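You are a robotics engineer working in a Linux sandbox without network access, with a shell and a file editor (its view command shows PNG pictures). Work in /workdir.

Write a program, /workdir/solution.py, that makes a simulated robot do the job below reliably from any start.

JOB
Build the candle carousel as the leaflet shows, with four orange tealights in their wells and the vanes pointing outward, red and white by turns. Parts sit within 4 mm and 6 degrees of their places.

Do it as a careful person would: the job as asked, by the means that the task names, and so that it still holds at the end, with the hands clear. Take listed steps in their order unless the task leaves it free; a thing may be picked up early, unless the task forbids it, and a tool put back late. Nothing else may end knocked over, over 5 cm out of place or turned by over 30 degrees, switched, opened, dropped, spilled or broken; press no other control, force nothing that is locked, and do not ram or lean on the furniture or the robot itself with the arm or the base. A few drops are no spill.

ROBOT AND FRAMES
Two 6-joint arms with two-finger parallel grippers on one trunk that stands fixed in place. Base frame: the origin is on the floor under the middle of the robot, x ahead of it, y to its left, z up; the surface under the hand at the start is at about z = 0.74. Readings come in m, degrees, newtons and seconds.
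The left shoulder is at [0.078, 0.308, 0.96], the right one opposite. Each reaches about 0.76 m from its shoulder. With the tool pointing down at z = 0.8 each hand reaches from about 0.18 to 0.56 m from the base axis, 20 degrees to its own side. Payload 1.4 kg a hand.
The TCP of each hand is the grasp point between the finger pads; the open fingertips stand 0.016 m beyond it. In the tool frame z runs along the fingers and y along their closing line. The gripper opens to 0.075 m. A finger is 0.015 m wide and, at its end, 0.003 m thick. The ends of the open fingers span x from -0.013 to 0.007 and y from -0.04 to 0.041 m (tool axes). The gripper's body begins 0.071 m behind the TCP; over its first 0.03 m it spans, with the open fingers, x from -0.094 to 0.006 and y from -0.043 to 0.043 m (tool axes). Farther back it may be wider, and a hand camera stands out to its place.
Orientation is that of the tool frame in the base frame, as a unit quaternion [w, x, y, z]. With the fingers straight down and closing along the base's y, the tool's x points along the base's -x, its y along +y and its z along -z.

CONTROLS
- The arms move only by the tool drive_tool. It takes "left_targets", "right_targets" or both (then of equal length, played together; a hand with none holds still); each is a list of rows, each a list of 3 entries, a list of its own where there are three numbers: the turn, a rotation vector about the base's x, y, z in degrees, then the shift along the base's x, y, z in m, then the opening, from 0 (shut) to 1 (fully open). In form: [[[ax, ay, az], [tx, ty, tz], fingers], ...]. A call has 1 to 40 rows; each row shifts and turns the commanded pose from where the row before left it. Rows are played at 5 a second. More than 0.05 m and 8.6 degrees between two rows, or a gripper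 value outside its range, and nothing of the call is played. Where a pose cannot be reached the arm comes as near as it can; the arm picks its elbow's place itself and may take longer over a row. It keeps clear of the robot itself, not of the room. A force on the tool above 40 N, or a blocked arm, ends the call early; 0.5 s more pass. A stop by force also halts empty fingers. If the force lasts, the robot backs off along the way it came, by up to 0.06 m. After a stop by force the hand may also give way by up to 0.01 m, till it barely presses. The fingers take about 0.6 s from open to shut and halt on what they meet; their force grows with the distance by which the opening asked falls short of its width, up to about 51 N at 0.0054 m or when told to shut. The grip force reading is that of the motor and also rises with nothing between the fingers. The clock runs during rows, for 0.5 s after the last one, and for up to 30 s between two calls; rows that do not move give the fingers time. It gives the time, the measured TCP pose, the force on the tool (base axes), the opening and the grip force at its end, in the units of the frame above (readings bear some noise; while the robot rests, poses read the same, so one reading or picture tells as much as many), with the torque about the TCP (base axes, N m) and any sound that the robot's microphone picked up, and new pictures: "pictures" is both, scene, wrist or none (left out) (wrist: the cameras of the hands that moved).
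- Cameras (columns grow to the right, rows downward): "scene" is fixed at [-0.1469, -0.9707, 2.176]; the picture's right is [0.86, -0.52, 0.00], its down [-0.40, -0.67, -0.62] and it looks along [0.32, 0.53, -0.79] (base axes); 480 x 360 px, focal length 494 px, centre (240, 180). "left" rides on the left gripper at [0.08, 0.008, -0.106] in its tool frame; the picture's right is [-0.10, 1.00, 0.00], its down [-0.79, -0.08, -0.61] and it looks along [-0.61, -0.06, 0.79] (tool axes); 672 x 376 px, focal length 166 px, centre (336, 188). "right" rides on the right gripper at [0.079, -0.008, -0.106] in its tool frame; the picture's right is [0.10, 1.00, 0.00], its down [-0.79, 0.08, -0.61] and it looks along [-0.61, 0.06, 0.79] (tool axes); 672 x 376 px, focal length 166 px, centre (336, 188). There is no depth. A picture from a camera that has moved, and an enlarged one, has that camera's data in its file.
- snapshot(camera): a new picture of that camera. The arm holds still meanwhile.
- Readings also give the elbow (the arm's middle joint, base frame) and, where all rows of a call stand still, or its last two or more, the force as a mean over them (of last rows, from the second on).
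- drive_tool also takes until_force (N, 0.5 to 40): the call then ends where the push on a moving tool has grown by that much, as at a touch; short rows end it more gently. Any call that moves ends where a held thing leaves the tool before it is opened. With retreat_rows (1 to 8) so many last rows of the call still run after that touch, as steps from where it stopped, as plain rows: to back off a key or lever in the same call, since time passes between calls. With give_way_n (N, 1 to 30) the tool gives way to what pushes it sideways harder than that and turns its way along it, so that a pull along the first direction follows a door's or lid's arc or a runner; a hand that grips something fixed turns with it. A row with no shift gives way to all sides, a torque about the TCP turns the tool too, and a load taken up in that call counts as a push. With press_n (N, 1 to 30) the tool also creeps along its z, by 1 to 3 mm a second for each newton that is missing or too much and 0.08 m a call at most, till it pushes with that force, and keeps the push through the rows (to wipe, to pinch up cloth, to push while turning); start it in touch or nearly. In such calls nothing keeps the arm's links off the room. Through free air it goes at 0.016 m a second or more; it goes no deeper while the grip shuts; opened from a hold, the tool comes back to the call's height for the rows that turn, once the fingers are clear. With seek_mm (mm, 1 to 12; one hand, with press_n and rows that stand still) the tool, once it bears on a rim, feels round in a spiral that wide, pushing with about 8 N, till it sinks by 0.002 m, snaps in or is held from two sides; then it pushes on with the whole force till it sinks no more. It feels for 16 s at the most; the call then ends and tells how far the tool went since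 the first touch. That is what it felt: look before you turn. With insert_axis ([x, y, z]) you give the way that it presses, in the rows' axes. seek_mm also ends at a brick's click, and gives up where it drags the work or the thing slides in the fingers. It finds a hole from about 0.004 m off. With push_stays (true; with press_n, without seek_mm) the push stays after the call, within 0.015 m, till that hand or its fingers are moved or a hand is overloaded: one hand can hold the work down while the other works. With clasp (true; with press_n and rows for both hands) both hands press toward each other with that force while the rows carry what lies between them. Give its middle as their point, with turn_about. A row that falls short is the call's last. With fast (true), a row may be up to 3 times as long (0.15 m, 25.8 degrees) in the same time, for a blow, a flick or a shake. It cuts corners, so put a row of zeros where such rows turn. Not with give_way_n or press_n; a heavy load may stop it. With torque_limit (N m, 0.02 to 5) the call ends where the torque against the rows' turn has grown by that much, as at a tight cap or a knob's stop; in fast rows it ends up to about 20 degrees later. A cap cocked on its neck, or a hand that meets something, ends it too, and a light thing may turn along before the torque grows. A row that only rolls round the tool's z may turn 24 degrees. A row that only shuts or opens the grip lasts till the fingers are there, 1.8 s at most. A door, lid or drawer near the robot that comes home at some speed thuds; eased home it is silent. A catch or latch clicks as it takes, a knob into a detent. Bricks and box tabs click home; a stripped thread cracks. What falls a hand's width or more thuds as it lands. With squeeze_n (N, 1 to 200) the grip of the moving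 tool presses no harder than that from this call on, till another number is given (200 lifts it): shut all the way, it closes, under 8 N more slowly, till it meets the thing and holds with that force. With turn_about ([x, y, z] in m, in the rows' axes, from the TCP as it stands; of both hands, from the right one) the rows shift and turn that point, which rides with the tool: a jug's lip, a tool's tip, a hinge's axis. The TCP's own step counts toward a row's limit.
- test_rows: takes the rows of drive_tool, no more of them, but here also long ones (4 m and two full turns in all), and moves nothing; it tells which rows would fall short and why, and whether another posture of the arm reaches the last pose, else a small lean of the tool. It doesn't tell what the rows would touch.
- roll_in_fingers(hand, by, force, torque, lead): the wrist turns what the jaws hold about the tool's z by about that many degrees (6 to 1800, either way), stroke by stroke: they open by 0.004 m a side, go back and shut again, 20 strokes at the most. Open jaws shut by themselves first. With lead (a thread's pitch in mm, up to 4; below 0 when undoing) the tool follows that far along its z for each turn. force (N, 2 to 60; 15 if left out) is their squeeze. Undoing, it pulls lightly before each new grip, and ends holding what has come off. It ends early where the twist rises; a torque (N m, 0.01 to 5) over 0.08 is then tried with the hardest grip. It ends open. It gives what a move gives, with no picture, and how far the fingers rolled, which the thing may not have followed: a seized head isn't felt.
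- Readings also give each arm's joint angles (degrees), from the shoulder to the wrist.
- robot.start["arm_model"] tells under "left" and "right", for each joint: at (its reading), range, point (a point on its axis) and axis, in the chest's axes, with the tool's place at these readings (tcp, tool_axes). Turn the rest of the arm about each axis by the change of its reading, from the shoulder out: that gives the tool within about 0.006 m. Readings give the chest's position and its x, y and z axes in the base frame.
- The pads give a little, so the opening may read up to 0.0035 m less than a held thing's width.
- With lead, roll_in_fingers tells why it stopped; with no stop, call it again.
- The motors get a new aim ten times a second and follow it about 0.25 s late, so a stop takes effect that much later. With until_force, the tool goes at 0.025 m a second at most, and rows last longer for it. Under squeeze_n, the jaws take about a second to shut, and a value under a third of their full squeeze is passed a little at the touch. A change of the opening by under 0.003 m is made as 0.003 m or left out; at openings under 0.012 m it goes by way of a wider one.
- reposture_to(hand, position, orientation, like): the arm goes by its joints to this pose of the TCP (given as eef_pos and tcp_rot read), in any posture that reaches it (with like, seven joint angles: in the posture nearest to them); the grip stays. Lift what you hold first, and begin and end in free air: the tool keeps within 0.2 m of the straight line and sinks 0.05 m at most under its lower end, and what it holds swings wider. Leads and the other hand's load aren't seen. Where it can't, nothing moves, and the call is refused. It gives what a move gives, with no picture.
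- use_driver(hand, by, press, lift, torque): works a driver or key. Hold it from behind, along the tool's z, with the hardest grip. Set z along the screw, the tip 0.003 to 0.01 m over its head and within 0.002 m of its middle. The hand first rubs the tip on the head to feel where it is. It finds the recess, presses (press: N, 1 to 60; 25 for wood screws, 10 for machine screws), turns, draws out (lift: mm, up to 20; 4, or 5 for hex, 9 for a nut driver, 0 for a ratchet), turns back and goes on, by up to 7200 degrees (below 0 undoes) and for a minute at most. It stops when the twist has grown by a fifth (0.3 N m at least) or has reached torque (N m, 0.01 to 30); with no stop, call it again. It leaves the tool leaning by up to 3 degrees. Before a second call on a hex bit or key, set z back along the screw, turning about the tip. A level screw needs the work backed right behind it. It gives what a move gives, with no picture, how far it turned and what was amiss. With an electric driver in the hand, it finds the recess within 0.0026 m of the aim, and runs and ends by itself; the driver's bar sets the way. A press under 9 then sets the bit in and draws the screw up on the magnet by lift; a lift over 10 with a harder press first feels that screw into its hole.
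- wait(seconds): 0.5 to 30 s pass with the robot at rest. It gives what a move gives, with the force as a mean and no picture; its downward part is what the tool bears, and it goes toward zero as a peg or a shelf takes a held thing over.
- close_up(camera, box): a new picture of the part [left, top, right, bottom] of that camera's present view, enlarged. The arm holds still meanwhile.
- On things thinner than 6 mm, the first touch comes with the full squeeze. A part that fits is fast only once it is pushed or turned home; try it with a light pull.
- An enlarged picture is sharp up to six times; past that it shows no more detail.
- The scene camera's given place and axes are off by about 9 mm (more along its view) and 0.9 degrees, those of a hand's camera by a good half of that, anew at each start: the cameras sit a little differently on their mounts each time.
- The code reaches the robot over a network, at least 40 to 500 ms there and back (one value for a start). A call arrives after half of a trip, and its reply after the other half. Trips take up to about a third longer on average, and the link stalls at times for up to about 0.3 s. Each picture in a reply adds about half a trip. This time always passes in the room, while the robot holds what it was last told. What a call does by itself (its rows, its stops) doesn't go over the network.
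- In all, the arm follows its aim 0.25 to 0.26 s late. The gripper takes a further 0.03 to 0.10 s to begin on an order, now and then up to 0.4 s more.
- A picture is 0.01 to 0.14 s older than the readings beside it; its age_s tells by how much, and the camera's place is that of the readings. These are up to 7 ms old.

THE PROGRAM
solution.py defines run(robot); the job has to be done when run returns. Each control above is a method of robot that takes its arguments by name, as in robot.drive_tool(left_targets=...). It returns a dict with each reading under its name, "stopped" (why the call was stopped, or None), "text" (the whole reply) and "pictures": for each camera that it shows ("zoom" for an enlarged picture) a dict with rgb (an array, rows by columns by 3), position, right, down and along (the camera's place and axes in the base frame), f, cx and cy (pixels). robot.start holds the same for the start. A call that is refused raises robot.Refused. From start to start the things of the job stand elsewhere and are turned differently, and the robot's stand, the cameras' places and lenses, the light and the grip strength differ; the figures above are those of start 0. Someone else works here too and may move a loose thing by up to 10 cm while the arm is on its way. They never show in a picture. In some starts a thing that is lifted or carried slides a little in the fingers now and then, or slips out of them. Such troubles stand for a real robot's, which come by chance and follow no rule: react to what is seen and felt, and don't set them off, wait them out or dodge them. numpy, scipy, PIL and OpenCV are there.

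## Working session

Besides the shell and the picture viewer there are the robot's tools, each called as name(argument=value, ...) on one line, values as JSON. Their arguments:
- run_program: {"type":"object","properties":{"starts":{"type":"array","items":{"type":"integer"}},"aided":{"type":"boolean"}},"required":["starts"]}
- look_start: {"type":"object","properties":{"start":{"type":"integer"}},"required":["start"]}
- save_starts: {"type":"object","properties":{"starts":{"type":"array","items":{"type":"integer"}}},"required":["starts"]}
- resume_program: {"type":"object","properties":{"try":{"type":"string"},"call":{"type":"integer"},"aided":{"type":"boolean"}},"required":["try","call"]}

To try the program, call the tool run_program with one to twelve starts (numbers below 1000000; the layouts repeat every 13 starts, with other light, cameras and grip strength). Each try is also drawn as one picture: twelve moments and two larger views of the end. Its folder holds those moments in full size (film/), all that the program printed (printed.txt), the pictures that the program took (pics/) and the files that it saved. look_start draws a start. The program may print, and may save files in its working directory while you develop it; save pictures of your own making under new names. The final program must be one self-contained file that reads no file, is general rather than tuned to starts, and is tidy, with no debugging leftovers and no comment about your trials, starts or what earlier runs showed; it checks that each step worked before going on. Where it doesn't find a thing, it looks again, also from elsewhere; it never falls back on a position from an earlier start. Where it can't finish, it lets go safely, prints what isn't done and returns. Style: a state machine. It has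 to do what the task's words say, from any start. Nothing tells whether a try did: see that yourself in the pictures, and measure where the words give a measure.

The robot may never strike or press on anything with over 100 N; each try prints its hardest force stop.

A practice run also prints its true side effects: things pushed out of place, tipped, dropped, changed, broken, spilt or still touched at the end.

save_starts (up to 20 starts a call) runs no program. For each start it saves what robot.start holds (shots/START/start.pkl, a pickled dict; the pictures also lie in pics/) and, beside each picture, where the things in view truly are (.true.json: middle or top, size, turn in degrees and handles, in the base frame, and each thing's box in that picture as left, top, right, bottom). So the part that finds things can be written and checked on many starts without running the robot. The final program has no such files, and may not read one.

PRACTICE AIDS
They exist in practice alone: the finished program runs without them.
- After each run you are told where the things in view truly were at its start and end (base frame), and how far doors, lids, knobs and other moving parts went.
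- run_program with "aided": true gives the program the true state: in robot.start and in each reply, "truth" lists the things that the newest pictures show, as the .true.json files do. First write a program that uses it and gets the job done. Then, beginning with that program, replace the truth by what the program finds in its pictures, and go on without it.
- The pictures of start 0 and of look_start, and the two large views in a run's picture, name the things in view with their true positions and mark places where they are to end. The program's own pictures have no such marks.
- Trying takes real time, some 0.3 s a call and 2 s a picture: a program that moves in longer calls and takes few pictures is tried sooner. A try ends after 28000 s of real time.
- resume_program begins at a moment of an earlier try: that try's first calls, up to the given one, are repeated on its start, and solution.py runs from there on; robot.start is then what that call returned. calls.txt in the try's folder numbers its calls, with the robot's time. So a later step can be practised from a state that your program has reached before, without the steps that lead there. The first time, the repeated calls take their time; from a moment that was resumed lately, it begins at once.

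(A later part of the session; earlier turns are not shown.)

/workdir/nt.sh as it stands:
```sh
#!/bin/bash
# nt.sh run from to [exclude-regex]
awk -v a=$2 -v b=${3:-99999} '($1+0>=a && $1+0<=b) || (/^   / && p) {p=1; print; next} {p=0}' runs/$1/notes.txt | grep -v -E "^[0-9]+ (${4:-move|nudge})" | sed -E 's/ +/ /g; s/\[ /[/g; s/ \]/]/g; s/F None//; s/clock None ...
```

```bash
cd /workdir && ls && wc -l src/*.py && cat src/j_job.py
```

```text
build.py
dev.py
exp
nt.sh
pics
py
rp.py
runs
shots
solution.py
src
start0
tmp
tools_montage.py
   186 src/a_geom.py
   156 src/b_shapes.py
   242 src/c_sight.py
   106 src/d_grips.py
   163 src/d_parts.py
   127 src/e_belief.py
   273 src/f_arm.py
   254 src/g_scene.py
   498 src/h_plan.py
   446 src/i_skills.py
   352 src/j_job.py
  2803 total


# ---------------------------------------------------------------- the job, as a state machine

def seats_of(scene):
    """All places, in the leaflet's order of steps."""
    base, spindle, hub = (scene.of_kind(kind)[0] for kind in (BASE, SPINDLE, HUB))
    return [[Seat(TEALIGHT, base, well, 0, 6.2, 0.6, 3) for well in WELLS],
            [Seat(SPINDLE, base, (0, 0, 0), 0, 20, 1.0, 0.5)],
            [Seat(TREE, spindle, (0, 0, 150), 0, 130, 1.3, 1.5)],
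            [Seat(HUB, spindle, (0, 0, 150), -30, 17, 1.0, 0.5)],
            [Seat(kind, hub, SOCKET_RADIUS * heading(a), -13.5, 13.5, 0.7, turn=a)
             for kind, a in zip(VANES * 3, SOCKETS)],
            [Seat(FINIAL, hub, (0, 0, 0), -10, 10, 0.9)]]


class Job(Hands):
    """Each state is a method that gives the next state, or None at the end.
    part is what is being worked on; seat is set from when it is taken there till it is known to sit or to be elsewhere."""

    MOST_SETBACKS, MOST_IN_A_ROW = 60, 14
    ROUNDS = [(depth, limit) for limit in (1.8, 3.3, 4.5, 6.5, 7.5, 9, 12, 99)
              for depth in range(3) if limit > 1.5 + 2 * depth]

    def __init__(self, robot):
        super().__init__(robot)
        self.steps, self.hub = seats_of(self.scene), self.scene.of_kind(HUB)[0]
        self.uncalibrated = list(self.scene.arms)
        self.arm = self.part = self.seats = self.seat = self.spin = self.turn = self.trouble = None
        self.shunned = {thing: [] for thing in self.scene.things}
        self.setbacks = self.in_a_row = self.with_this_grip = self.reviews = 0

    def run(self, state):
        while state:
            note('state', self, state)
            try:
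                state = state()
            except (Setback, self.robot.Refused) as trouble:
                note('setback', trouble)
                self.trouble, self.setbacks, self.in_a_row = trouble, self.setbacks + 1, self.in_a_row + 1
                hopeless = self.setbacks > self.MOST_SETBACKS or self.in_a_row > self.MOST_IN_A_ROW
                state = self.finish if hopeless else self.recover

    def open_seats(self, kind=None):
        """The empty places of the first step that isn't done."""
        for step in self.steps:
            if not all(seat.part for seat in step):
                return [seat for seat in step if not seat.part and kind in (None, seat.kind)]
        return []

    def spots(self, thing):
        """Squares of the table in which to look for a thing, the likeliest first.
        Each has its middle, half its size, and whether things off the boards count too."""
        base = self.scene.base.middle
        if thing.kind is LEAFLET:
            yield from [(base + (0.2, 0, 0), 0.18, False)] * 2
            return
        if thing.seen:
            yield from [(thing.middle, half, True) for half in (0.13, 0.07, 0.17)]
        quarters = [(x, y, 0.11) for x in (-0.11, 0.11) for y in (-0.08, 0.08)]
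        for x, y, half in [(0, 0, 0.17), *quarters, (0, 0, 0.17)]:
            yield self.scene.beside_base(thing.kind) + (x, y, 0), half, self.scene.surveyed
        if thing.kind not in FLAT:
            side = np.sign(self.scene.beside_base(thing.kind)[1] - base[1])
            for y, x in itertools.product((0, 0.22, 0.44, -0.22, -0.44), (0.35, 0.57)):
                yield np.array([x, base[1] + y * side, TABLE]), 0.12, True

    def search(self, thing):
        ways = {}
        for point, half, anywhere in self.spots(thing):
            if not thing.known:
                with contextlib.suppress(Setback):
                    ways.setdefault(half, []).append(self.search_spot(point, half, ways.get(half, [])[-1:], anywhere))

    def get_bearings(self):
        """Finds the base, and learns on it how each arm and its camera truly stand."""
        scene, arm = self.scene, self.uncalibrated[0]
        for each in sorted(scene.arms, key=lambda a: -a.sign * a.T[1, 3]):
            self.park(each)
        lookout = (0.33, (0.25, 0.15, 0.33)[self.in_a_row % 3] * arm.sign, 1.06)
        self.travel(arm, arm.solve(pose(frame(-EZ, -EX) @ rot(-EY * 15 * RAD), lookout))[0])
        whole = arm.view(self.robot.snapshot(camera=arm.side)['pictures'][arm.side])
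        arm.cast = whole.table_cast(WORK_AREA[130:300, 80:170])
        view = arm.look([(x, y * arm.sign, TABLE) for x in (0.33, 0.62) for y in (-0.2, 0.3)], 0)
        if scene.base.known:
            scene.sight_base(arm, view)
        else:
            scene.scan(arm, view, [BASE])
        if not scene.base.known:
            raise Setback('the base is not found')
        self.calibrate(arm)
        self.uncalibrated.pop(0)
        return self.get_bearings if self.uncalibrated else self.survey

    def survey(self):
        scene = self.scene
        for thing in sorted(scene.things, key=lambda t: t.kind is LEAFLET):
            self.search(thing)
        note('missing', [t.kind.name for t in scene.things if not t.known])
        note('things', scene)
        scene.surveyed = True
        return self.choose

    def best_plan(self, parts, rounds):
        """The part, the seat and the turn of the hub of the first plan that is good enough, or None.
        Each round gives a number of hand-overs and a limit to the cost. The wells are filled from the far side,
        as the hand leans over the near ones."""
        shoulder = self.nearer_arm(parts[0].middle).shoulder
        seats = sorted(self.open_seats(), key=lambda seat: -np.linalg.norm(seat.mouth - shoulder))
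        angles = [0]
        if seats[0].kind in VANES and not self.seat:
            angles = [0, 60] if len(seats) == 6 else sorted(range(-150, 181, 30), key=abs)

        @functools.lru_cache(maxsize=None)
        def planner(part, _turn):
            return Planner(self.scene, part, self.shunned[part])

        @functools.lru_cache(maxsize=None)
        def cost(depth, turn, seat, part):
            with self.hub.supposed(self.hub.spun(turn * RAD)):
                plan = part.kind is seat.kind and planner(part, turn).toward([seat]).pick(depth)
            return plan[0] - 0.5 * (turn == 0) + RANDOM.uniform(0, 0.7 * self.in_a_row) if plan else np.inf

        for (depth, limit), turn, seat, part in itertools.product(rounds, angles, seats, parts):
            if cost(depth, turn, seat, part) < limit:
                note('plan', part.kind.name, depth, round(cost(depth, turn, seat, part), 2), turn)
                return part, seat, turn * RAD
        return None

    def choose(self):
        """Settles on the next part: one that needs no hand-over, if there is such a one."""
        scene, seats = self.scene, self.open_seats()
        if not seats:
            return self.review
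        needed = [t for t in scene.loose() if t.kind in [seat.kind for seat in seats]]
        for thing in scene.of_kind(*BOARDS) * bool(self.in_a_row) + needed:
            self.search(thing)
        loose = sorted((t for t in needed if t.known), key=lambda t: (len(self.shunned[t]), t.middle[0]))
        if not loose:
            self.in_a_row += 4
            raise Setback(f'the {needed[0].kind.name} is not found')
        plan = not self.in_a_row and len(loose) > 1 and self.best_plan(loose, self.ROUNDS[:2])
        self.part = plan[0] if plan else loose[0]
        return self.locate

    def locate(self):
        """Takes a close look at the part and at what lies round it."""
        part, arm = self.part, self.nearer_arm(self.part.middle)
        self.park(arm.partner)
        if not self.inspect(arm, part):
            part.lose()
            raise Setback(f'the {part.kind.name} is not where it was')
        note('things', self.scene, part)
        known = [t for t in self.scene.loose() if t.known]
        self.look_round(arm, part)
        for thing in known:
            if not thing.known:
                note('gone', thing.kind.name)
                self.search(thing)
        return self.plan

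    def plan(self):
        """Settles on the part's seat, and on how the hub is to stand for it. After a setback it may sit already."""
        miss = np.linalg.norm(self.seat.miss(self.part)) if self.seat else np.inf
        if miss < 0.005 and self.in_a_row % 3:
            self.part.attach(self.seat.host)
            return self.check
        if miss > 0.02:
            self.seat = None
        plan = self.best_plan([self.part], self.ROUNDS)
        if not plan:
            return self.dislodge
        self.seats, self.turn = [plan[1]], plan[2]
        return self.turn_rotor if self.turn else self.pick

    def dislodge(self):
        """A part that offers no grip is first left for later; then it is pushed to another place."""
        self.shunned[self.part].append(np.eye(4))
        if len(self.shunned[self.part]) > 1:
            self.push(self.part)
        raise Setback(f'the {self.part.kind.name} offers no grip where it lies')

    def turn_rotor(self):
        """Turns the hub; while it has no vanes, it is enough to count its sockets from another one."""
        hub = self.hub
        goal = hub.spun(self.turn)
        if len(self.open_seats()) == 6:
            hub.local = goal
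        for _ in range(4):
            turn = gap(hub.local, goal)[5]
            if abs(turn) > 18 * RAD:
                self.turn_hub(hub, turn)
        return self.pick

    def pick(self):
        part = self.part
        planner = Planner(self.scene, part, self.shunned[part])
        for self.seats in (self.seats, self.open_seats(part.kind)):
            plan = cheapest(planner.toward(self.seats).pick)
            if plan:
                break
        else:
            raise Setback(f'no grip is found for the {part.kind.name}')
        _, self.arm, grip = plan
        self.shunned[part].append(grip.source.G)
        self.with_this_grip = 0
        self.park(self.arm.partner)
        self.pick_up(self.arm, part, grip)
        return self.carry

    def carry(self):
        """Goes to the seat if the grip will do for that; else passes the part to the other hand."""
        arm, part = self.arm, self.part
        square = arm.grip.askew and abs(part.local[1, 1]) > 0.99
        held = Grip(inv(part.local), min(arm.grip.width, arm.width + 0.003), good=arm.grip.good or square)
        planner = Planner(self.scene, part).toward(self.seats)

        def plan_for(depth):
            if depth:
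                return planner.hand_over(arm, held, depth)
            cost, j = planner.fittings(arm, [held], 2.5).best(0)
            return (cost, None, planner.places[j]) if held.good and cost < np.inf else None

        plan = cheapest(plan_for)
        if not plan and self.seats != self.open_seats(part.kind):
            self.seats = self.open_seats(part.kind)
            return self.carry
        if not plan:
            return self.put_aside
        note('carry', round(plan[0], 2), 'hand over' if plan[1] else 'fit')
        if not plan[1]:
            self.seat, self.spin = plan[2]
            return self.fit
        self.pass_on(arm, *plan[1:])
        self.arm, self.with_this_grip = arm.partner, self.with_this_grip + 0.5
        return self.carry if self.with_this_grip < 4 else self.put_aside

    def put_aside(self):
        """Lays the part down, so as to take it up in a better way."""
        self.seat = None
        self.lay_down(self.arm)
        raise Setback(f'the {self.part.kind.name} had to be laid down')

    def fit(self):
        self.line_up(self.arm, self.seat, self.spin)
        self.insert(self.arm, self.seat, self.spin)
        if self.part.kind is FINIAL:
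            self.level_rotor(self.arm, self.seat)
        self.let_go(self.arm, self.seat.host)
        return self.check

    def check(self):
        part, seat = self.part, self.seat
        seat.part = part.seat = None
        if not self.confirm(seat, part):
            part.attach(None)
            raise Setback(f'the {part.kind.name} does not sit in its place')
        if seat.host.kind is HUB:
            part.local = shifted(part.local, -seat.local[:3, :2] @ seat.miss(part)[:2])
        seat.part, part.seat = part, seat
        self.seat, self.in_a_row = None, 0
        return self.choose

    def trace(self):
        """Accounts for a part that was taken to its seat and doesn't show there. If it is nowhere else,
        the seat gets another look."""
        part = self.part
        self.search(part)
        if part.known:
            return self.locate
        part.known = True
        part.reset(self.seat.local, self.seat.host, doubt(2, 3))
        return self.check

    def review(self):
        """Looks the whole carousel over; what is not clearly in its place gets a closer check."""
        scene, ways = self.scene, []
        self.reviews += 1
        unsure = [seat for step in self.steps for seat in step if seat.kind not in (SPINDLE, HUB)]
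        middle = (self.hub.middle + scene.base.middle) / 2
        for arm, elevation in zip(scene.arms * 2, (55, 55, 30, 30)):
            if unsure:
                self.park(arm.partner)
                self.face(arm, middle, 0.25, from_above(elevation, ways, 40), [seat.part.sight() for seat in unsure])
                view = arm.look(np.vstack([seat.part.corners for seat in unsure] + [self.hub.corners]), 0.015)
                ways.append(unit(middle - view.eye))
                scene.sight_base(arm, view)
                self.sight_host(arm, view, self.hub)
                unsure = [seat for seat in unsure
                          if not (scene.track(arm, view, seat.part, doubt(1, 2)) and self.sits(seat, seat.part))]
        note('unsure', [s.kind.name for s in unsure])
        if unsure and self.reviews < 4:
            self.seat, self.part = unsure[0], unsure[0].part
            return self.check
        return self.finish

    def over_mouth(self, part):
        """How high the part's tip is over the mouth of its seat; infinite if it is elsewhere."""
        at_seat = self.seat and np.linalg.norm(self.seat.miss(part)[:2]) < 0.02
        return self.seat.miss(part)[2] - self.seat.depth if at_seat else np.inf

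    def recover(self):
        """After a setback: finds out what the hands have, draws them clear, and takes the job up again."""
        scene, part = self.scene, self.part
        for arm in scene.arms:
            arm.relax()
        holder = next((arm for arm in scene.arms if arm.held), None)
        vanished = holder and isinstance(self.trouble, Vanished) and holder.width < 0.003
        if vanished or (holder and not holder.grip.fits(holder.width)):
            holder.held = None
            part.lose()
            part.local = shifted(part.T, (TABLE - part.corners[:, 2].min()) * EZ)
            holder.fingers(holder.grip.loose)
        for arm in scene.arms:
            with contextlib.suppress(Setback):
                if not arm.held and isinstance(self.trouble, Cramped):
                    self.shy_away(arm)
                if not arm.held and self.room(arm).slack(arm.q, arm.width) < 0.004:
                    arm.withdraw()
        if holder and holder.held:
            self.arm, self.with_this_grip = holder, self.with_this_grip + 1
            if (rise := HOVER - self.over_mouth(part)) > 0.002:
                holder.glide(shifted(holder.T, min(rise, 0.16) * self.seat.T[:3, 2]), 0.006, wholly=False)
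            if self.in_a_row % 3 == 2:
                self.sight_carousel(holder.partner)
            return self.carry if self.with_this_grip < 4 else self.put_aside
        if self.uncalibrated or not scene.surveyed:
            return self.get_bearings if self.uncalibrated else self.survey
        eye = scene.arms[self.in_a_row % 2]
        if self.in_a_row % 3 == 2:
            self.park(eye.partner)
            self.sight_carousel(eye)
        elif self.in_a_row % 3 == 1 and any(vane.seat for vane in scene.of_kind(*VANES)):
            self.sight_rotor(eye, self.hub)
        if not self.seat:
            return self.choose
        return self.check if part.parent else self.trace

    def finish(self):
        """Lets go of what is still held, in its seat or on a free spot, parks the hands and tells what isn't done."""
        for _, arm in itertools.product(range(3), sorted(self.scene.arms, key=lambda arm: bool(arm.held))):
            with contextlib.suppress(Setback, self.robot.Refused):
                if arm.held:
                    (self.let_go if self.over_mouth(arm.held) < 0.003 else self.lay_down)(arm)
                self.park(arm)
        missing = [seat.kind.name for step in self.steps for seat in step if not seat.part]
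        print(f'Not in place: {", ".join(missing)} ({self.trouble}).' if missing else 'The carousel is built.')


def run(robot):
    job = Job(robot)
    job.run(job.get_bearings)
```

```bash
cd /workdir && cat tmp/ro.py && grep -n "def sight_rotor" -A75 src/*.py
```

```text
import sys,glob,os,io,time; sys.path.insert(0,'/workdir'); sys.path.insert(0,'/workdir/tmp')
from rp import *
for f in sorted(glob.glob(f'/workdir/runs/{sys.argv[1]}/notes.txt')):
    run=f.split('/')[-2]; E=entries(path(run)); new=module(run,False)
    ev=[l.split() for l in open(f) if ' rotor ' in l[:14]]
    for p in ev[:2]:
        n=int(p[0]); own=module(run,True)
        src=open('/workdir/src/i_skills.py').read(); i=src.index('    def sight_rotor'); j=src.index('    def turn_hub')
        import textwrap; exec(textwrap.dedent(src[i:j]),own.__dict__); own.Hands.sight_rotor=own.sight_rotor
        got=[]
        def hook(m,k,tag,*a):
            if tag=='rotor': got.append((k,a))
        t=time.time(); replay(run,n,n,hook,m=own); print(run,n,p[2:],got[-1:],round(time.time()-t),flush=True)
src/i_skills.py:412:    def sight_rotor(self, arm, hub):
src/i_skills.py-413-        """Finds how the hub is turned: roughly from the colours of its vanes, then exactly from its sockets,
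src/i_skills.py-414-        and last, as those all look alike, by which sixth of a turn from the vanes' edges too."""
src/i_skills.py-415-        scene, vanes = self.scene, [t for t in self.scene.of_kind(*VANES) if t.parent is hub]
src/i_skills.py-416-        rim = np.array([hub.T[:3, 3] + 0.105 * heading(a) for a in np.arange(12) * math.pi / 6])
src/i_skills.py-417-        self.face(arm, hub.T[:3, 3], 0.19, from_above(55), [(rim, None), hub.sight()])
src/i_skills.py-418-        view, masks = arm.look(rim), [(jaws(a.width).pieces + PALM.pieces[:2], a.T) for a in scene.arms]
src/i_skills.py-419-
src/i_skills.py-420-        def colour(vane):
src/i_skills.py-421-            return likeness(view, vane.kind, vane.T, masks)
src/i_skills.py-422-
src/i_skills.py-423-        def edges(vane):
src/i_skills.py-424-            return Fit(view, vane.shape, vane.T, doubt(2, 3), scene.blockers(vane)).support
src/i_skills.py-425-
src/i_skills.py-426-        def agreement(spin, *cues):
src/i_skills.py-427-            with hub.supposed(hub.spun(spin)):
src/i_skills.py-428-                return sum(cue(vane) for cue in cues for vane in vanes) - 0.03 * abs(spin)
src/i_skills.py-429-
src/i_skills.py-430-        hub.local = hub.spun(max(np.arange(-180, 180, 4) * RAD, key=lambda spin: agreement(spin, colour)))
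src/i_skills.py-431-        hub.loosen(PLAY[HUB])
src/i_skills.py-432-        if not (self.sight_host(arm, view, hub) or scene.track(arm, view, hub, PLAY[HUB] + doubt(0, (0, 0, 20)), 60)):
src/i_skills.py-433-            raise Setback('the hub is not made out')
src/i_skills.py-434-        note('rotor', [round(agreement(spin, colour, edges), 2) for spin in wrap(np.array(SOCKETS))], len(vanes))
src/i_skills.py-435-        hub.local = hub.spun(max(wrap(np.array(SOCKETS)), key=lambda spin: agreement(spin, colour, edges)))
src/i_skills.py-436-
src/i_skills.py-437-    def turn_hub(self, hub, turn):
src/i_skills.py-438-        """Straddles a seated vane with open fingers and swings the hub round by it, as far as the arm can."""
src/i_skills.py-439-        arm, vane, grip, reach = fork_for(self.scene, hub, turn)
src/i_skills.py-440-        note('fork', arm.side, round(turn / RAD), round(reach / RAD))
src/i_skills.py-441-        self.park(arm.partner)
src/i_skills.py-442-        self.reach_in(arm, vane, grip, grip.loose, hub, PLAY[HUB])
src/i_skills.py-443-        arm.move(list(arm.solve(swept(vane.T @ grip.G, hub, reach)[1][1:])[0]), 0.008)
src/i_skills.py-444-        hub.local = hub.spun(reach - np.sign(reach) * 5 * RAD)
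src/i_skills.py-445-        arm.withdraw()
src/i_skills.py-446-        self.sight_rotor(arm, hub)
```

```bash
cd /workdir && sed -n 1,411p src/i_skills.py
```

```text
# ---------------------------------------------------------------- what the hands can do

def tolerances(shift, turn, R=np.eye(3)):
    """Weights for an error in pose, from how much of it (mm, degrees) can be borne along the axes of R."""
    return np.linalg.inv(np.sqrt(doubt(shift, turn))) @ np.kron(np.eye(2), R.T)


def about(point, origin, covariance):
    """A covariance that is given at a point, restated at a frame's origin."""
    return carry(origin - point) @ covariance @ carry(origin - point).T


class Hands:
    """The skills of both arms."""

    def __init__(self, robot):
        self.robot, self.scene = robot, Scene(robot)

    def room(self, arm):
        other = arm.partner
        return Room(self.scene, arm, (other.q, other.width))

    def travel(self, arm, q):
        if np.isnan(q).any():
            raise Setback(f'the {arm.side} arm cannot reach')
        if np.abs(q - arm.q).max() > 1 * RAD:
            arm.move(self.room(arm).route(q, arm.width, arm.load), 0.03 if arm.held else 0.04)

    def park(self, arm):
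        q = arm.solve(home_pose(arm))[0]
        if np.abs(q - arm.q).max() > 8 * RAD:
            self.travel(arm, q)

    def face(self, arm, *wishes):
        self.travel(arm, vantage(self.scene, arm, *wishes))

    def shy_away(self, arm):
        """Takes the small step of the joints that gains most room, and loses none on the way."""
        room, steps = self.room(arm), RANDOM.normal(0, 3 * RAD, (150, 6))
        needed = min(room.slack(arm.q, arm.width), TRANSIT) - 0.0005
        steps = steps[(arm.q + steps > arm.low).all(1) & (arm.q + steps < arm.high).all(1)]
        slacks = [[room.slack(arm.q + s * step, arm.width, None, 0.05) for s in (0.2, 0.5, 1)] for step in steps]
        _, step = highest((sum(slack), step) for slack, step in zip(slacks, steps) if min(slack) > needed)
        if step is not None:
            arm.move([arm.q + step], 0.01)

    def nearer_arm(self, point):
        return min(self.scene.arms, key=lambda arm: np.linalg.norm(point - arm.shoulder))

    def sight_fingers(self, arm, width):
        """Measures where the fingers are in their camera's view."""
        arm.fingers(width)
        shape = jaws_shape(arm.width / MM)
        tips = apply(arm.T, [(x, y * arm.width / 2, z) for y in (1, -1) for x, z in ((6e-3, FINGERTIP), (6e-3, -0.03))])
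        return self.scene.measure(arm, arm.look(tips, 0.02), arm, shape, 0.6)

    def calibrate(self, arm):
        """Looks at the base in very different postures, and at the fingers, to learn the arm's flaws."""
        scene, postures, sighted, widths = self.scene, [arm.q], 0, [0.03, 0.05, 0.075]

        def novelty(ways, q):
            unlike = np.linalg.norm((q[:, None] - np.array(postures)) * (1, 1, 1, 1, 1.2, 0.6), axis=2).min(1)
            return from_above(55)(ways, q) - 3 * np.minimum(unlike, 0.6 + 0.15 * sighted)

        for _ in range(12):
            self.face(arm, scene.base.middle, 0.26, novelty, [scene.base.sight()])
            postures.append(arm.q)
            sighted += scene.sight_base(arm, scene.look(arm, scene.base, scene.base.corners))
            if widths and self.sight_fingers(arm, widths[-1]):
                widths.pop()
            if sighted >= 6 and not widths:
                break
        if sighted < 4 or len(widths) > 2:
            raise Setback(f'the {arm.side} camera does not make out the base or the fingers')

    def search_spot(self, point, half, ways=(), anywhere=False):
        """Searches a square of the table for all that is missing, from another side than the ways; gives its own."""
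        scene, arm = self.scene, self.nearer_arm(point)
        zone = np.array([(x, y, 0) for x in (-1, 0, 1) for y in (-1, 0, 1)]) * half + (*point[:2], TABLE + 0.03)
        self.park(arm.partner)
        self.face(arm, zone[4], 0.08 + 1.6 * half, from_above(62, ways, 35), [(zone, None)])
        view = arm.look(zone, 0.01)
        for thing in scene.of_kind(*FLAT):
            if thing.known:
                scene.measure(arm, view, thing, thing.shape, 0.65)
        scene.scan(arm, view, anywhere=anywhere)
        return unit(zone[4] - view.eye)

    def inspect(self, arm, thing):
        """Looks at a loose thing from near by and from two sides; tells whether it is there.
        Where the picture suits another pose better than the one believed, that one is taken."""
        scene, views, first = self.scene, [], thing.T
        for _ in range(4):
            ways = [unit(thing.middle - view.eye) for view in views]
            self.face(arm, thing.middle, 0.14 + 0.7 * thing.shape.radius, from_above(52, ways), [thing.sight()])
            view = scene.look(arm, thing, thing.corners, 0.02)
            followed = bool(views) and scene.track(arm, view, thing, doubt(3, 5))
            both = [view] + (views[-2:] + [view]) * bool(views)
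            mark = scene.judge(thing, thing.T, [view], doubt(1, 1))[0] if followed else 0
            guesses = [first] + [thing.T] * bool(views) + scene.guesses(view, thing, apply(thing.T, thing.kind.heart))
            best, T = highest(scene.judge(thing, T, both) for T in guesses)
            note('inspect', thing.kind.name, round(mark, 2), round(best, 2))
            if max(mark, best) < 0.7 * thing.kind.mark:
                break
            if best > mark + 0.03:
                mark, T = best, thing.kind.nearest(T, thing.T)
                thing.reset(T, None, doubt(2, 3) if views else scene.first_doubt(thing.kind, view, T))
                followed = scene.measure(arm, view, thing, thing.shape)
            views.append(view)
            if followed and len(views) > 1 and mark > thing.kind.mark - 0.02 * len(views):
                scene.settle(thing)
                return True
        thing.local = first
        return False

    def look_round(self, arm, part):
        """Makes sure of a part's rack and of the loose things near it; those that have gone are no longer known."""
        scene, balls = self.scene, self.room(arm).balls
        near = [t for t in scene.loose() if t.known and t is not part and np.linalg.norm(t.middle - part.middle) < 0.13]
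        view = arm.look(np.vstack([t.corners for t in near])) if near else None
        for thing in near:
            points, _ = thing.sight()
            in_view = view.inside(view.project(points)[0]).all()
            if in_view and hidden_share(scene, arm, arm.T, balls, points, thing) < 0.25:
                thing.known = scene.track(arm, view, thing, doubt(3, 6))
        if board := scene.rack_of(part):
            scene.track(arm, arm.look(board.corners), board, doubt((8, 8, 0.1), (0.05, 0.05, 3)))

    def reach_in(self, arm, part, grip, opening, guide, slack):
        """Brings the open fingers to a grip on the part, with the camera on the guide: the part or what bears it."""
        arm.fingers(opening)
        self.travel(arm, arm.solve(backed(part.T @ grip.G, STANDOFF))[0])
        for distance in (0.014, 0):
            if not self.scene.track(arm, self.scene.look(arm, guide, guide.corners), guide, slack):
                raise Setback(f'the {guide.kind.name} is not where it was')
            arm.glide(backed(part.T @ grip.G, distance))
        for _ in range(6):
            if not arm.nudge(arm.T[:3, 3], gap(arm.T, part.T @ grip.G), tolerances((1.2, 1.5, 1), 2.5, arm.T[:3, :3])):
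                break

    def take(self, arm, part, grip, squeeze):
        """Shuts the fingers on the part."""
        self.reach_in(arm, part, grip, grip.wide, part, doubt(2, 3))
        note('grasp', arm, part, grip)
        arm.fingers(0, squeeze)
        note('width', round(arm.width / MM, 1), round(grip.width / MM, 1))
        if not grip.fits(arm.width):
            arm.fingers(grip.wide)
            part.loosen(doubt(4, 8))
            raise Setback(f'the fingers missed the {part.kind.name}')

    def own(self, arm, part, grip):
        """From now on the part rides in the hand, centred and squared by the pads."""
        part.attach(arm)
        pinch = apply(part.local @ grip.G, (0, 0, FINGERTIP - 0.004))
        across = grip.G[:3, 1]
        if grip.askew and (arm.width < 0.0095 or (arm.width < 0.0122 and abs(across[2]) > 0.8)):
            across = np.sign(across) * (EY if arm.width < 0.0095 else EZ)
        local = turn_about(pinch, swing(part.local[:3, :3] @ across, EY)) @ part.local
        local = shifted(local, -pinch[1] * EY)
        covariance = doubt(2, 10) if grip.askew else doubt((1.2, 0.4, 1.2), (1.2, 3, 1.2))
        part.reset(local, arm, about(pinch, local[:3, 3], covariance))
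        arm.held, arm.grip = part, grip

    def feel_held(self, arm):
        if not arm.grip.fits(arm.width):
            raise Setback(f'the {arm.held.kind.name} is no longer in the grip')

    def sight_held(self, arm, view, holder, tries=20):
        """Measures the part in the holder's hand, which may have slid in the fingers; more tries search farther."""
        part = holder.held
        slide = doubt(3, 15) if holder.grip.askew else doubt((4, 0.6, 4), (3, 10, 3))
        return self.scene.track(arm, view, part, about(FINGERTIP * EZ, part.local[:3, 3], slide * tries / 20), tries)

    def check_held(self, arm):
        """After a move: the part is still in the hand, and where. If need be, the other camera comes to look."""
        scene, part, helper = self.scene, arm.held, arm.partner
        self.feel_held(arm)
        part.loosen(about(FINGERTIP * EZ, part.local[:3, 3], doubt((0.4, 0.1, 0.4), (0.3, 0.8, 0.3))))
        view = scene.look(arm, part, part.corners, 0.012)
        if self.sight_held(arm, view, arm) or self.sight_held(arm, view, arm, 80):
            return
        self.face(helper, part.middle, 0.18, from_above(30, [unit(part.middle - view.eye)]), [part.sight()])
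        if not self.sight_held(helper, scene.look(helper, part, part.corners, 0.03), arm, 120):
            raise Vanished(f'the {part.kind.name} does not show in the hand')

    def lies_still(self, arm, board):
        """Whether the board shows where it was, to the arm's camera or else to the other one."""
        for eye in (arm, arm.partner):
            if eye is not arm:
                self.face(eye, board.middle, 0.28, from_above(45), [board.sight()])
            if self.scene.measure(eye, eye.look(board.corners), board, board.shape, 0.68):
                return True
        return False

    def pick_up(self, arm, part, grip):
        """Takes the part and lifts it. Out of a rack it is drawn with a light grip, which does not wedge it
        in its hole; if the rack comes along all the same, both are set down again."""
        board = self.scene.rack_of(part)
        self.take(arm, part, grip, 8 if board else part.kind.squeeze)
        self.own(arm, part, grip)
        low = arm.T
        arm.glide(shifted(low, STANDOFF * EZ), 0.006, wholly=False)
        if board and not self.lies_still(arm, board):
            arm.glide(low, 0.005)
            self.let_go(arm)
            board.known = False
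            raise Setback(f'the {part.kind.name} sticks in its rack')
        if board:
            arm.fingers(0, part.kind.squeeze)
        self.check_held(arm)
        if board and clearance(part.shape, part.T, board.shape, board.T, 0.01) < 0.008:
            arm.glide(shifted(arm.T, 0.02 * EZ), 0.006, wholly=False)

    def push(self, part):
        """Pushes a part with shut fingers to where it should be easier to take."""
        arm, A, way, T = push_for(self.scene, part)
        note('push', arm.side, A[:3, 3], A[:3, 2], way, gap(part.T, T) / np.repeat([MM, RAD], 3))
        self.park(arm.partner)
        self.reach_in(arm, part, Grip(inv(part.T) @ A, SHUT), SHUT, part, doubt(2, 3))
        part.reset(T, None, doubt((8, 8, 2), (8, 8, 20)))
        arm.glide(shifted(arm.T, way), 0.005, wholly=False)
        arm.glide(shifted(backed(arm.T, STANDOFF), -0.1 * way), wholly=False)

    def pass_on(self, giver, grip, meeting):
        """Hands the held part to the other arm."""
        taker, part = giver.partner, giver.held
        self.park(taker)
        self.travel(giver, giver.solve(meeting)[0])
        self.check_held(giver)
        self.take(taker, part, grip, part.kind.squeeze)
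        giver.fingers(giver.grip.loose)
        self.own(taker, part, grip)
        giver.held = None
        giver.withdraw()
        self.park(giver)
        self.check_held(taker)

    def sight_host(self, arm, view, host):
        if host.kind in PLAY:
            return self.scene.track(arm, view, host, PLAY[host.kind])
        return self.scene.measure(arm, view, host, host.shape)

    def watch(self, arm, holder, seat):
        """One picture of the held part at its seat; tells whether both were made out."""
        scene, part, host = self.scene, holder.held, seat.host
        near = [p for p in part.corners if np.linalg.norm(p - seat.mouth) < 0.13]
        view = scene.look(arm, host, [*near, *(seat.mouth + 0.035 * np.vstack([np.eye(3), -np.eye(3)]))])
        found = self.sight_host(arm, view, host)
        if self.sight_held(arm, view, holder) and found:
            return True
        if host.kind is BASE and not found:
            scene.sight_base(arm, scene.look(arm, host, host.corners, 0.08))
        return False

    def steer(self, arm, seat, spin, height, weights, enough=0.0):
        """One step that takes the held part toward that height over its seated pose, unless it is near enough
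        or no step would help; tells whether one was taken."""
        part, (T, slant) = arm.held, seat.course(arm, arm.q, height)
        tip, shear = apply(part.T, seat.tip), np.eye(6)
        shear[:2, 2] = -slant[:2]
        step = carry(tip - part.T[:3, 3]) @ gap(part.T, T @ spin)
        note('steer', round((height - seat.depth) / MM), shear @ step / np.repeat([MM, RAD], 3))
        return np.linalg.norm(weights @ shear @ step) > enough and arm.nudge(tip, step, weights @ shear)

    def line_up(self, arm, seat, spin):
        """Brings the part's tip to just over the mouth of its seat. One camera alone is unsure of depth,
        so the other arm's camera watches from the side."""
        part, helper = arm.held, arm.partner
        self.park(helper)
        q, grip = arm.q, spin @ inv(part.local)
        for _ in range(2):
            q = arm.solve(seat.course(arm, q, seat.depth + HOVER)[0] @ grip)[0]
        self.travel(arm, q)
        self.check_held(arm)
        self.watch(arm, arm, seat)
        weights = tolerances((seat.leeway, seat.leeway, 2), (1.1, 1.1, 2 if part.kind in VANES else 30))
        ways, seen, height = [unit(seat.mouth - arm.camera.T[:3, 3])], False, 0.006
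        tools = [seat.raised(h) @ grip for h in np.arange(0, seat.depth, 0.04)]
        course = [q for q in arm.solve(np.array([*tools, backed(tools[0], STANDOFF)]))[0] if not np.isnan(q).any()]
        for enough in np.linspace(0.9, 2.1, 10):
            if not seen:
                sights = [thing.sight(seat.mouth) for thing in (part, seat.host)]
                rate = from_above(30, ways[:1], 75, ways[1:])
                self.face(helper, seat.mouth + 0.008 * EZ, 0.15, rate, sights, course)
                ways.append(unit(seat.mouth - helper.camera.T[:3, 3]))
            seen = self.watch(helper, arm, seat)
            self.watch(arm, arm, seat)
            if np.linalg.norm(seat.miss(part)[:2]) > 0.025:
                raise Setback(f'the place for the {part.kind.name} is not where it was')
            steps, goal = 0, seat.depth + height
            while seen and steps < 9 and self.steer(arm, seat, spin, goal, weights, 0.5 if steps else enough):
                steps += 1
            if steps:
                arm.relax()
            elif seen and height < 0.006:
                return
            height = 0.004 if seen else height
        raise Setback(f'the {part.kind.name} cannot be lined up with its place')

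    def lower(self, arm, seat, spin):
        """Lowers the lined-up part into its seat, till it is home or goes no farther."""
        part, stalls = arm.held, 0
        note('enter', arm, part, seat)
        while stalls < 4 and seat.miss(part)[2] > seat.fall + 0.0005:
            height = seat.miss(part)[2]
            inside = seat.depth - height
            goal = max(min(height - 0.8 * min(inside, 0.025), seat.depth) - 0.003, seat.fall - 0.0015)
            leeway = max(seat.leeway, 1.2 * (inside > 0.002))
            shifts = (leeway, leeway, 0.7 + 0.15 * np.clip(goal, 0, max(inside, 0)) / MM)
            self.steer(arm, seat, spin, goal, tolerances(shifts, (1.4, 1.4, 3 if part.kind in VANES else 30)))
            self.feel_held(arm)
            stalls += seat.miss(part)[2] > 0.7 * height + 0.3 * goal
        note('pushed', arm, part, seat)
        arm.relax()

    def insert(self, arm, seat, spin):
        """Lowers the part until the cameras show it home. One that sticks well inside is better let go than pulled."""
        part = arm.held
        for _ in range(3):
            self.lower(arm, seat, spin)
            if seat.host.kind in PLAY:
                seat.host.loosen(PLAY[seat.host.kind] / 4)
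            for eye in (arm.partner, arm):
                self.watch(eye, arm, seat)
            note('pushed', arm, part, seat)
            height = seat.miss(part)[2]
            if height < min(seat.fall + 0.0018, seat.depth - 0.0015):
                return
            if height > seat.depth - (0.0005 if part.kind is TEALIGHT else 0.0015):
                break
        if height > seat.depth - 0.006:
            raise Setback(f'the {part.kind.name} does not go in')

    def level_rotor(self, arm, seat):
        """The hub may rest tipped on the spindle's point. The finial, set upright and pressed on it, levels it."""
        part, hub = arm.held, seat.host
        righting = turn_about(apply(hub.parent.T, 150 * MM * EZ), swing(hub.T[:3, 2], EZ))
        hub.local = inv(hub.parent.T) @ righting @ hub.T
        goal = FINIAL.nearest(seat.raised(-0.002), part.T)
        for _ in range(4):
            note('level', gap(part.T, goal) / np.repeat([MM, RAD], 3))
            arm.nudge(part.T[:3, 3], gap(part.T, goal), tolerances(0.7, (0.6, 0.6, 30)))
        note('level', gap(part.T, goal) / np.repeat([MM, RAD], 3))
        arm.relax()
        hub.loosen(PLAY[HUB] / 4)

    def let_go(self, arm, host=None):
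        part, arm.held = arm.held, None
        part.attach(host)
        part.loosen(doubt(1.5, 3))
        arm.fingers(arm.grip.loose)
        arm.withdraw()

    def lay_down(self, arm):
        self.park(arm.partner)
        T = resting_place(self.scene, arm)
        self.travel(arm, arm.solve(shifted(T, STANDOFF * EZ))[0])
        arm.glide(T, 0.005)
        self.let_go(arm)

    def sits(self, seat, part):
        """Whether the part is believed to be in its seat. On a shaky host a miss to the side is hard to measure,
        and counts for little: what isn't in its hole there cannot stay at that height."""
        aside = 0.4 if seat.host.kind in PLAY else 1
        shift = np.linalg.norm(seat.miss(part) * (aside, aside, 0.8 if part.kind is TREE else 1))
        turn = part.kind.turn_between(part.T, seat.T) if part.kind in VANES else angle(part.T[:3, 2], seat.T[:3, 2])
        note('seated', part, seat, (shift / MM, turn / RAD))
        return shift < 0.0028 and turn < 5.5 * RAD

    def confirm(self, seat, part):
        """Looks whether a part sits in its seat: first from where the hands are, then from other sides.
        The hub swings when it is let go, and shows less well than what it bears, so that is sought first."""
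        scene, host, ways = self.scene, seat.host, []
        for attempt in range(3):
            if host.kind is HUB:
                host.loosen(PLAY[HUB] / 2)
                if attempt:
                    part.reset(seat.local, host, doubt(2, 3))
            seen = placed = False
            for arm in scene.arms:
                if attempt:
                    rate, sights = from_above(40, ways[-1:], 60, ways[:-1]), [part.sight(), host.sight(seat.mouth)]
                    with contextlib.suppress(Setback):
                        self.face(arm, part.middle, 0.13 + 0.7 * part.shape.radius, rate, sights)
                view = scene.look(arm, part, [*part.corners, *(seat.mouth + 0.04 * np.vstack([np.eye(3), -np.eye(3)]))])
                ways.append(unit(part.middle - view.eye))
                if host.kind is not HUB:
                    self.sight_host(arm, view, host)
                seen |= scene.track(arm, view, part, doubt(2, 5))
                placed |= host.kind is not HUB or self.sight_host(arm, view, host)
            if seen and placed and self.sits(seat, part):
                return True
            if not seen and part.kind in VANES:
                self.sight_rotor(scene.arms[attempt % 2], host)
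        return False

    def sight_carousel(self, arm):
        """Looks afresh where the base stands, and at the shaky parts on it."""
        scene, base = self.scene, self.scene.base
        self.face(arm, base.middle, 0.28, from_above(42), [base.sight()])
        scene.sight_base(arm, scene.look(arm, base, base.corners, 0.06))
        for thing in scene.of_kind(*PLAY):
            if thing.seat:
                upright = pose(frame(EZ, thing.local[:3, 0]), thing.seat.local[:3, 3])
                thing.reset(upright, thing.parent, PLAY[thing.kind])
                if thing.kind is HUB:
                    self.sight_rotor(arm, thing)
```

```bash
cd /workdir && W=200 ./nt.sh 033_start1511 490 560 "zzzz" | head -90; ./py rp.py 033_start1511 518,531 raw
```

```text
490 nudge [0. 0.83 -0. 0. -0. 0.] [0.01 0.61 0.05 -0.14 -0.05 0.04] [0 0 0 0 0 0]
490 steer -4 [0.43 0.44 -3.64 -0.07 0.52 0.43]
491 nudge [0. 0.4 -0. 0. 0.16 0.] [-0.02 0.34 0.01 0.01 0.07 0.01] [0 1 0 0 0 0]
491 steer -10 [0.68 -0.08 -6.15 -0.08 0.56 0.36]
492 nudge [0. 0.76 -0. -0.34 -0. 0.] [0. 0.89 0.07 -0.14 -0.07 0.05] [0 1 0 0 0 0]
492 steer -15 [1.43 -0.18 -2.87 -0.33 -0.23 0.36]
493 nudge [0. 0.43 -0. -0.46 -0. 0.] [0.01 0.3 0.02 -0.37 -0. 0.] [0 1 0 1 0 0]
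493 pushed left tip [-0.36 -0.29 -14.16] tilt [0.31 0.19 0.] sd [0.36 0.26 0.54 0.19 0.19 0.19] q [23.79 32.74 84.9 18.84 86.11 -3.21] F [-4.7, 2.7, 1.9] true[592. 52. 912.] d[-5.37 3.15 -1.71] yaw -2
495 measure right hub ok sup 1.00 shown 1.31 r 0.17 [1.47 1.59 -1.24 0.54 0.89 -0.03]
495 measure right white vane ok sup 0.87 shown 1.04 r 0.18 [-0.3 -0.38 0.07 -0.06 -0.05 -0.02]
496 measure left hub ok sup 0.98 shown 1.58 r 0.11 [-0. -1.07 0.44 0.22 0.03 -0.18]
496 measure left white vane NO sup 0.56 shown 0.12 r 0.17 [-0.09 0.01 0.03 0.01 -0.01 0.01]
496 track white vane 0.71 0.71 [-0.71 0.37 -0.19 1.62 2.14 -0.53]
496 surprise 71
496 pushed left tip [-0.78 0.09 -12.89] tilt [-0.3 -0.74 -0.01] sd [0.2 0.16 0.15 0.25 0.24 0.27] q [23.79 32.58 84.92 18.97 86.08 -3.32]  true[592. 52. 912.] d[-5.69 3.06 -0.71] yaw -29.0 tilt 0
498 move left [-0.31 -6.56 4.13 2.46 -0.22 -0.23] [0.12 0.07 -0.18 -0.29 -0.09 -0.15]
498 state CHECK white vane clock 705.0 real 647 cpu 48
499 measure left hub NO sup 0.42 shown 1.63 r 0.15 [1.81 -0.22 -0.17 0.09 0.12 -0.04]
499 track hub 1.1 0.99 [4.09 -1.29 -0.82 1.57 2. 0.11]
499 surprise 68
499 measure left white vane NO sup 0.55 shown 0.96 r 0.20 [-0.43 0.28 -0.62 -1.88 -2.19 -2.17]
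499 track white vane 0.75 0.75 [0.23 -0. 0.31 0.84 3.19 0.51]
500 measure right hub ok sup 1.00 shown 1.50 r 0.18 [-0.13 1.63 -1.09 -0.07 0.15 0.08]
500 measure right white vane ok sup 0.88 shown 1.15 r 0.19 [-0.47 -1.44 0.42 0.15 0.03 -0.45]
500 seated white vane [0.73 2.47] [0.35 -0.58 0.53 0.71 2.36 -0.07] true[595. 50. 907.] d[-4.58 3.87 -1.46] yaw -29.0 tilt 6
500 state CHOOSE white vane  real 650 cpu 49
500 plan white vane 0 0.95 90
500 state LOCATE white vane  real 651 cpu 50
501 move left [-39.18 -34.74 12.57 57.24 4.1 2.58] [0.25 0.22 -0.51 -0. 0.25 0.25]
502 move right [0.33 -8.36 29.33 -11.79 19.48 1.73] [-0.16 -0.1 0.03 -0.28 -0.11 -0.01]
503 inspect white vane 0 0.92
503 measure right white vane ok sup 1.00 shown 1.42 r 0.17 [-0.05 0. 0.13 0.08 0.04 -0.01]
504 move right [-4.75 8.69 -17.66 8.61 -23.43 -70.86] [0.08 -0.17 0.16 0.16 0.15 0.04]
505 measure right white vane ok sup 0.98 shown 1.34 r 0.19 [0.48 1.46 -0.29 -0.13 0.01 0.06]
505 inspect white vane 0.9 0.91
505 settle -0.0
505 things 
 white vane [500.3 -84.23 756.15] z[0.24 0.54 0.81] yaw -8 true[506. -86. 756.] d[-5.7 1.77 0.15] yaw -9.0 tilt 36
506 measure right red vane ok sup 1.00 shown 1.04 r 0.22 [-0.24 1.37 -3.14 0.5 1.21 0.27]
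506 state PLAN white vane  real 666 cpu 53
506 plan white vane 0 0.95 90
506 state TURN_ROTOR white vane  real 666 cpu 53
506 fork left 90 50
507 move right [-33.71 -52.19 22.36 53.93 12. 20.5] [0.06 -0.07 0.03 -0.06 -0.08 0.06]
509 move left [38.84 42.19 -25.88 -45.26 -3.78 -3.05] [-0.14 0.2 -0.27 0.3 -0.33 -0.05]
510 measure left hub ok sup 0.94 shown 1.94 r 0.14 [0.97 -1.65 -0.25 -0.25 -0.17 -0.1]
511 move left [0.5 3.6 -2. -2.17 0.27 0.27] [-0.06 -0.01 -0.05 0.36 -0.1 -0.11]
512 measure left hub ok sup 0.92 shown 2.01 r 0.12 [0.18 -0.11 0.34 -0.06 -0.07 0.01]
513 move left [0.17 2.58 -1.72 -1.28 0.19 0.23] [-0.01 0.11 -0.1 0.14 -0.15 0.13]
515 move left [4.59 7.49 -14.6 18.28 34.61 44.35] [0. -0.29 0.59 -0.48 -0.1 -0.07]
516 move left [2.09 -3.69 0.22 4.6 0.96 2.17] [0.11 -0.45 -0.2 -0.09 0.23 0.14]
517 move left [-13.22 -12.82 14.54 -2.85 -43.27 4.] [-0.04 -0.25 0.55 -0.58 0.25 0.19]
518 rotor -76 0.28 1
518 measure left hub ok sup 0.92 shown 1.96 r 0.21 [2.69 1.89 -1.34 -3.71 -0.08 4.61]
518 fork left 117 83
520 move left [0.47 7.19 -2.21 -10.38 -16.07 -74.79] [-0.02 -0.08 0.04 -0.11 -0.1 -0.04]
521 measure left hub ok sup 0.86 shown 1.98 r 0.14 [-1.65 -2.01 0.63 -0.26 0.12 0.05]
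522 move left [1.48 2.85 -1.15 -2.24 0.59 1.51] [0.03 -0.14 0.18 -0.37 0.19 -0.07]
523 measure left hub ok sup 0.86 shown 1.98 r 0.12 [-0.4 0.04 0.32 -0.01 0.05 0.02]
524 move left [0.71 2.3 -1.35 -0.96 0.29 0.77] [0.07 -0.18 -0. 0. 0.25 -0.17]
525 nudge [0. 0.16 -0. 0. -0. 0.] [-0.04 0.12 -0. -0.03 0.01 -0.02] [0 0 0 0 0 0]
528 move left [7.53 5.98 -12.54 16.39 56.32 73.67] [-0.13 0.16 -0.28 -0.01 -0.04 -0.06]
529 move left [2.06 -3.3 -0.56 4.97 0.87 2.17] [-0.01 -0.36 0.24 -0.58 0.14 -0.18]
530 move left [-2.82 -9.16 5.7 0.95 -24.53 0.35] [-0.06 -0.19 0.1 0.04 -0.07 -0.05]
531 rotor -92 0.32 1
531 measure left hub ok sup 0.89 shown 1.89 r 0.21 [1.34 4.4 -2.15 -1.63 -1.87 -4.39]
531 fork left 135 106
533 move left [-11.35 7.71 0.15 -5.84 -46.21 -98.8] [0.01 0.34 0.78 0.1 0.12 -0.1]
534 measure left hub ok sup 0.78 shown 1.99 r 0.14 [-2.66 -2.08 2.36 -0.02 -0.15 -0.01]
535 move left [1.89 0.83 0.25 -3.88 0.58 2.32] [0.01 0.23 -0.04 0.02 0.11 0.16]
536 measure left hub ok sup 0.78 shown 2.01 r 0.12 [-1.39 -0.58 -0.68 0.1 0.16 -0.09]
537 move left [1.22 1.2 0.03 -2.07 0.41 1.] [-0.08 0.07 -0.11 0.49 -0.1 -0.19]
538 nudge [0. -0. -0. -0.41 -0. 0.] [-0.03 0.01 -0.05 -0.16 0.03 -0.] [0 0 0 0 0 0]
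539 nudge [0. -0. -0. 0. -0.28 0.] [-0.07 -0.04 0.01 -0.07 -0.2 0.01] [0 0 0 0 0 0]
542 move left [9.42 1.36 -4.02 5.91 70.66 99.01] [0.01 -0.34 -0.45 -0.2 0.03 -0.19]
543 move left [2.2 -3.03 -1.02 5.31 0.92 2.36] [-0.05 0.23 0.08 0.05 0.16 -0.08]
544 move left [-6.23 -16.76 9.69 0.54 -27.39 17.39] [0.07 0.41 -0.66 0.58 0.04 0.03]
545 rotor 28 0.59 1
545 measure left hub ok sup 0.98 shown 1.89 r 0.25 [0.79 0.81 -1.36 0.19 0.03 -1.36]
545 state PICK white vane  real 772 cpu 55
547 move left [13.92 14.62 40.3 -69.54 -9.56 -24.04] [0.09 0.05 0.57 -0.41 -0.07 0.34]
548 measure left white vane ok sup 0.84 shown 0.93 r 0.19 [-0.01 0.43 -0.74 -0.24 -0.32 0.05]
549 move left [0.17 4.6 -4.74 -0.49 0.2 -0.14] [-0.12 0.16 0. 0.02 -0.24 -0.08]
550 measure left white vane ok sup 0.77 shown 0.71 r 0.18 [0.11 0.7 -0.72 -0.12 -0.07 0.22]
551 move left [0.18 2.97 -3.16 -0.13 0.36 0.27] [-0.12 -0.15 0.16 -0.22 -0.07 -0.13]
552 nudge [0. 0.13 -0. 0. -0. 0.] [-0.04 0.12 0.01 0.02 0.01 0.02] [0 0 0 0 0 0]
553 nudge [0. 0. -0. 0. -0.36 0.] [0. -0.11 -0.02 -0.01 -0.29 0.01] [0 0 0 0 0 0]
553 grasp left white vane err(tool) [0.78 0.17 0.8 -0.29 -0.06 0.] q [38.02 49.16 98.28 -12.27 86.19 49.39] G [2.16 0. 15.13] [0.71 0. -0.71]
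554 width 7.0 8.0
555 move left [-0.06 -4.94 -0.61 5.56 -0.04 -0.05] [0.13 0.15 -0.09 0.35 0.13 -0.02]
```

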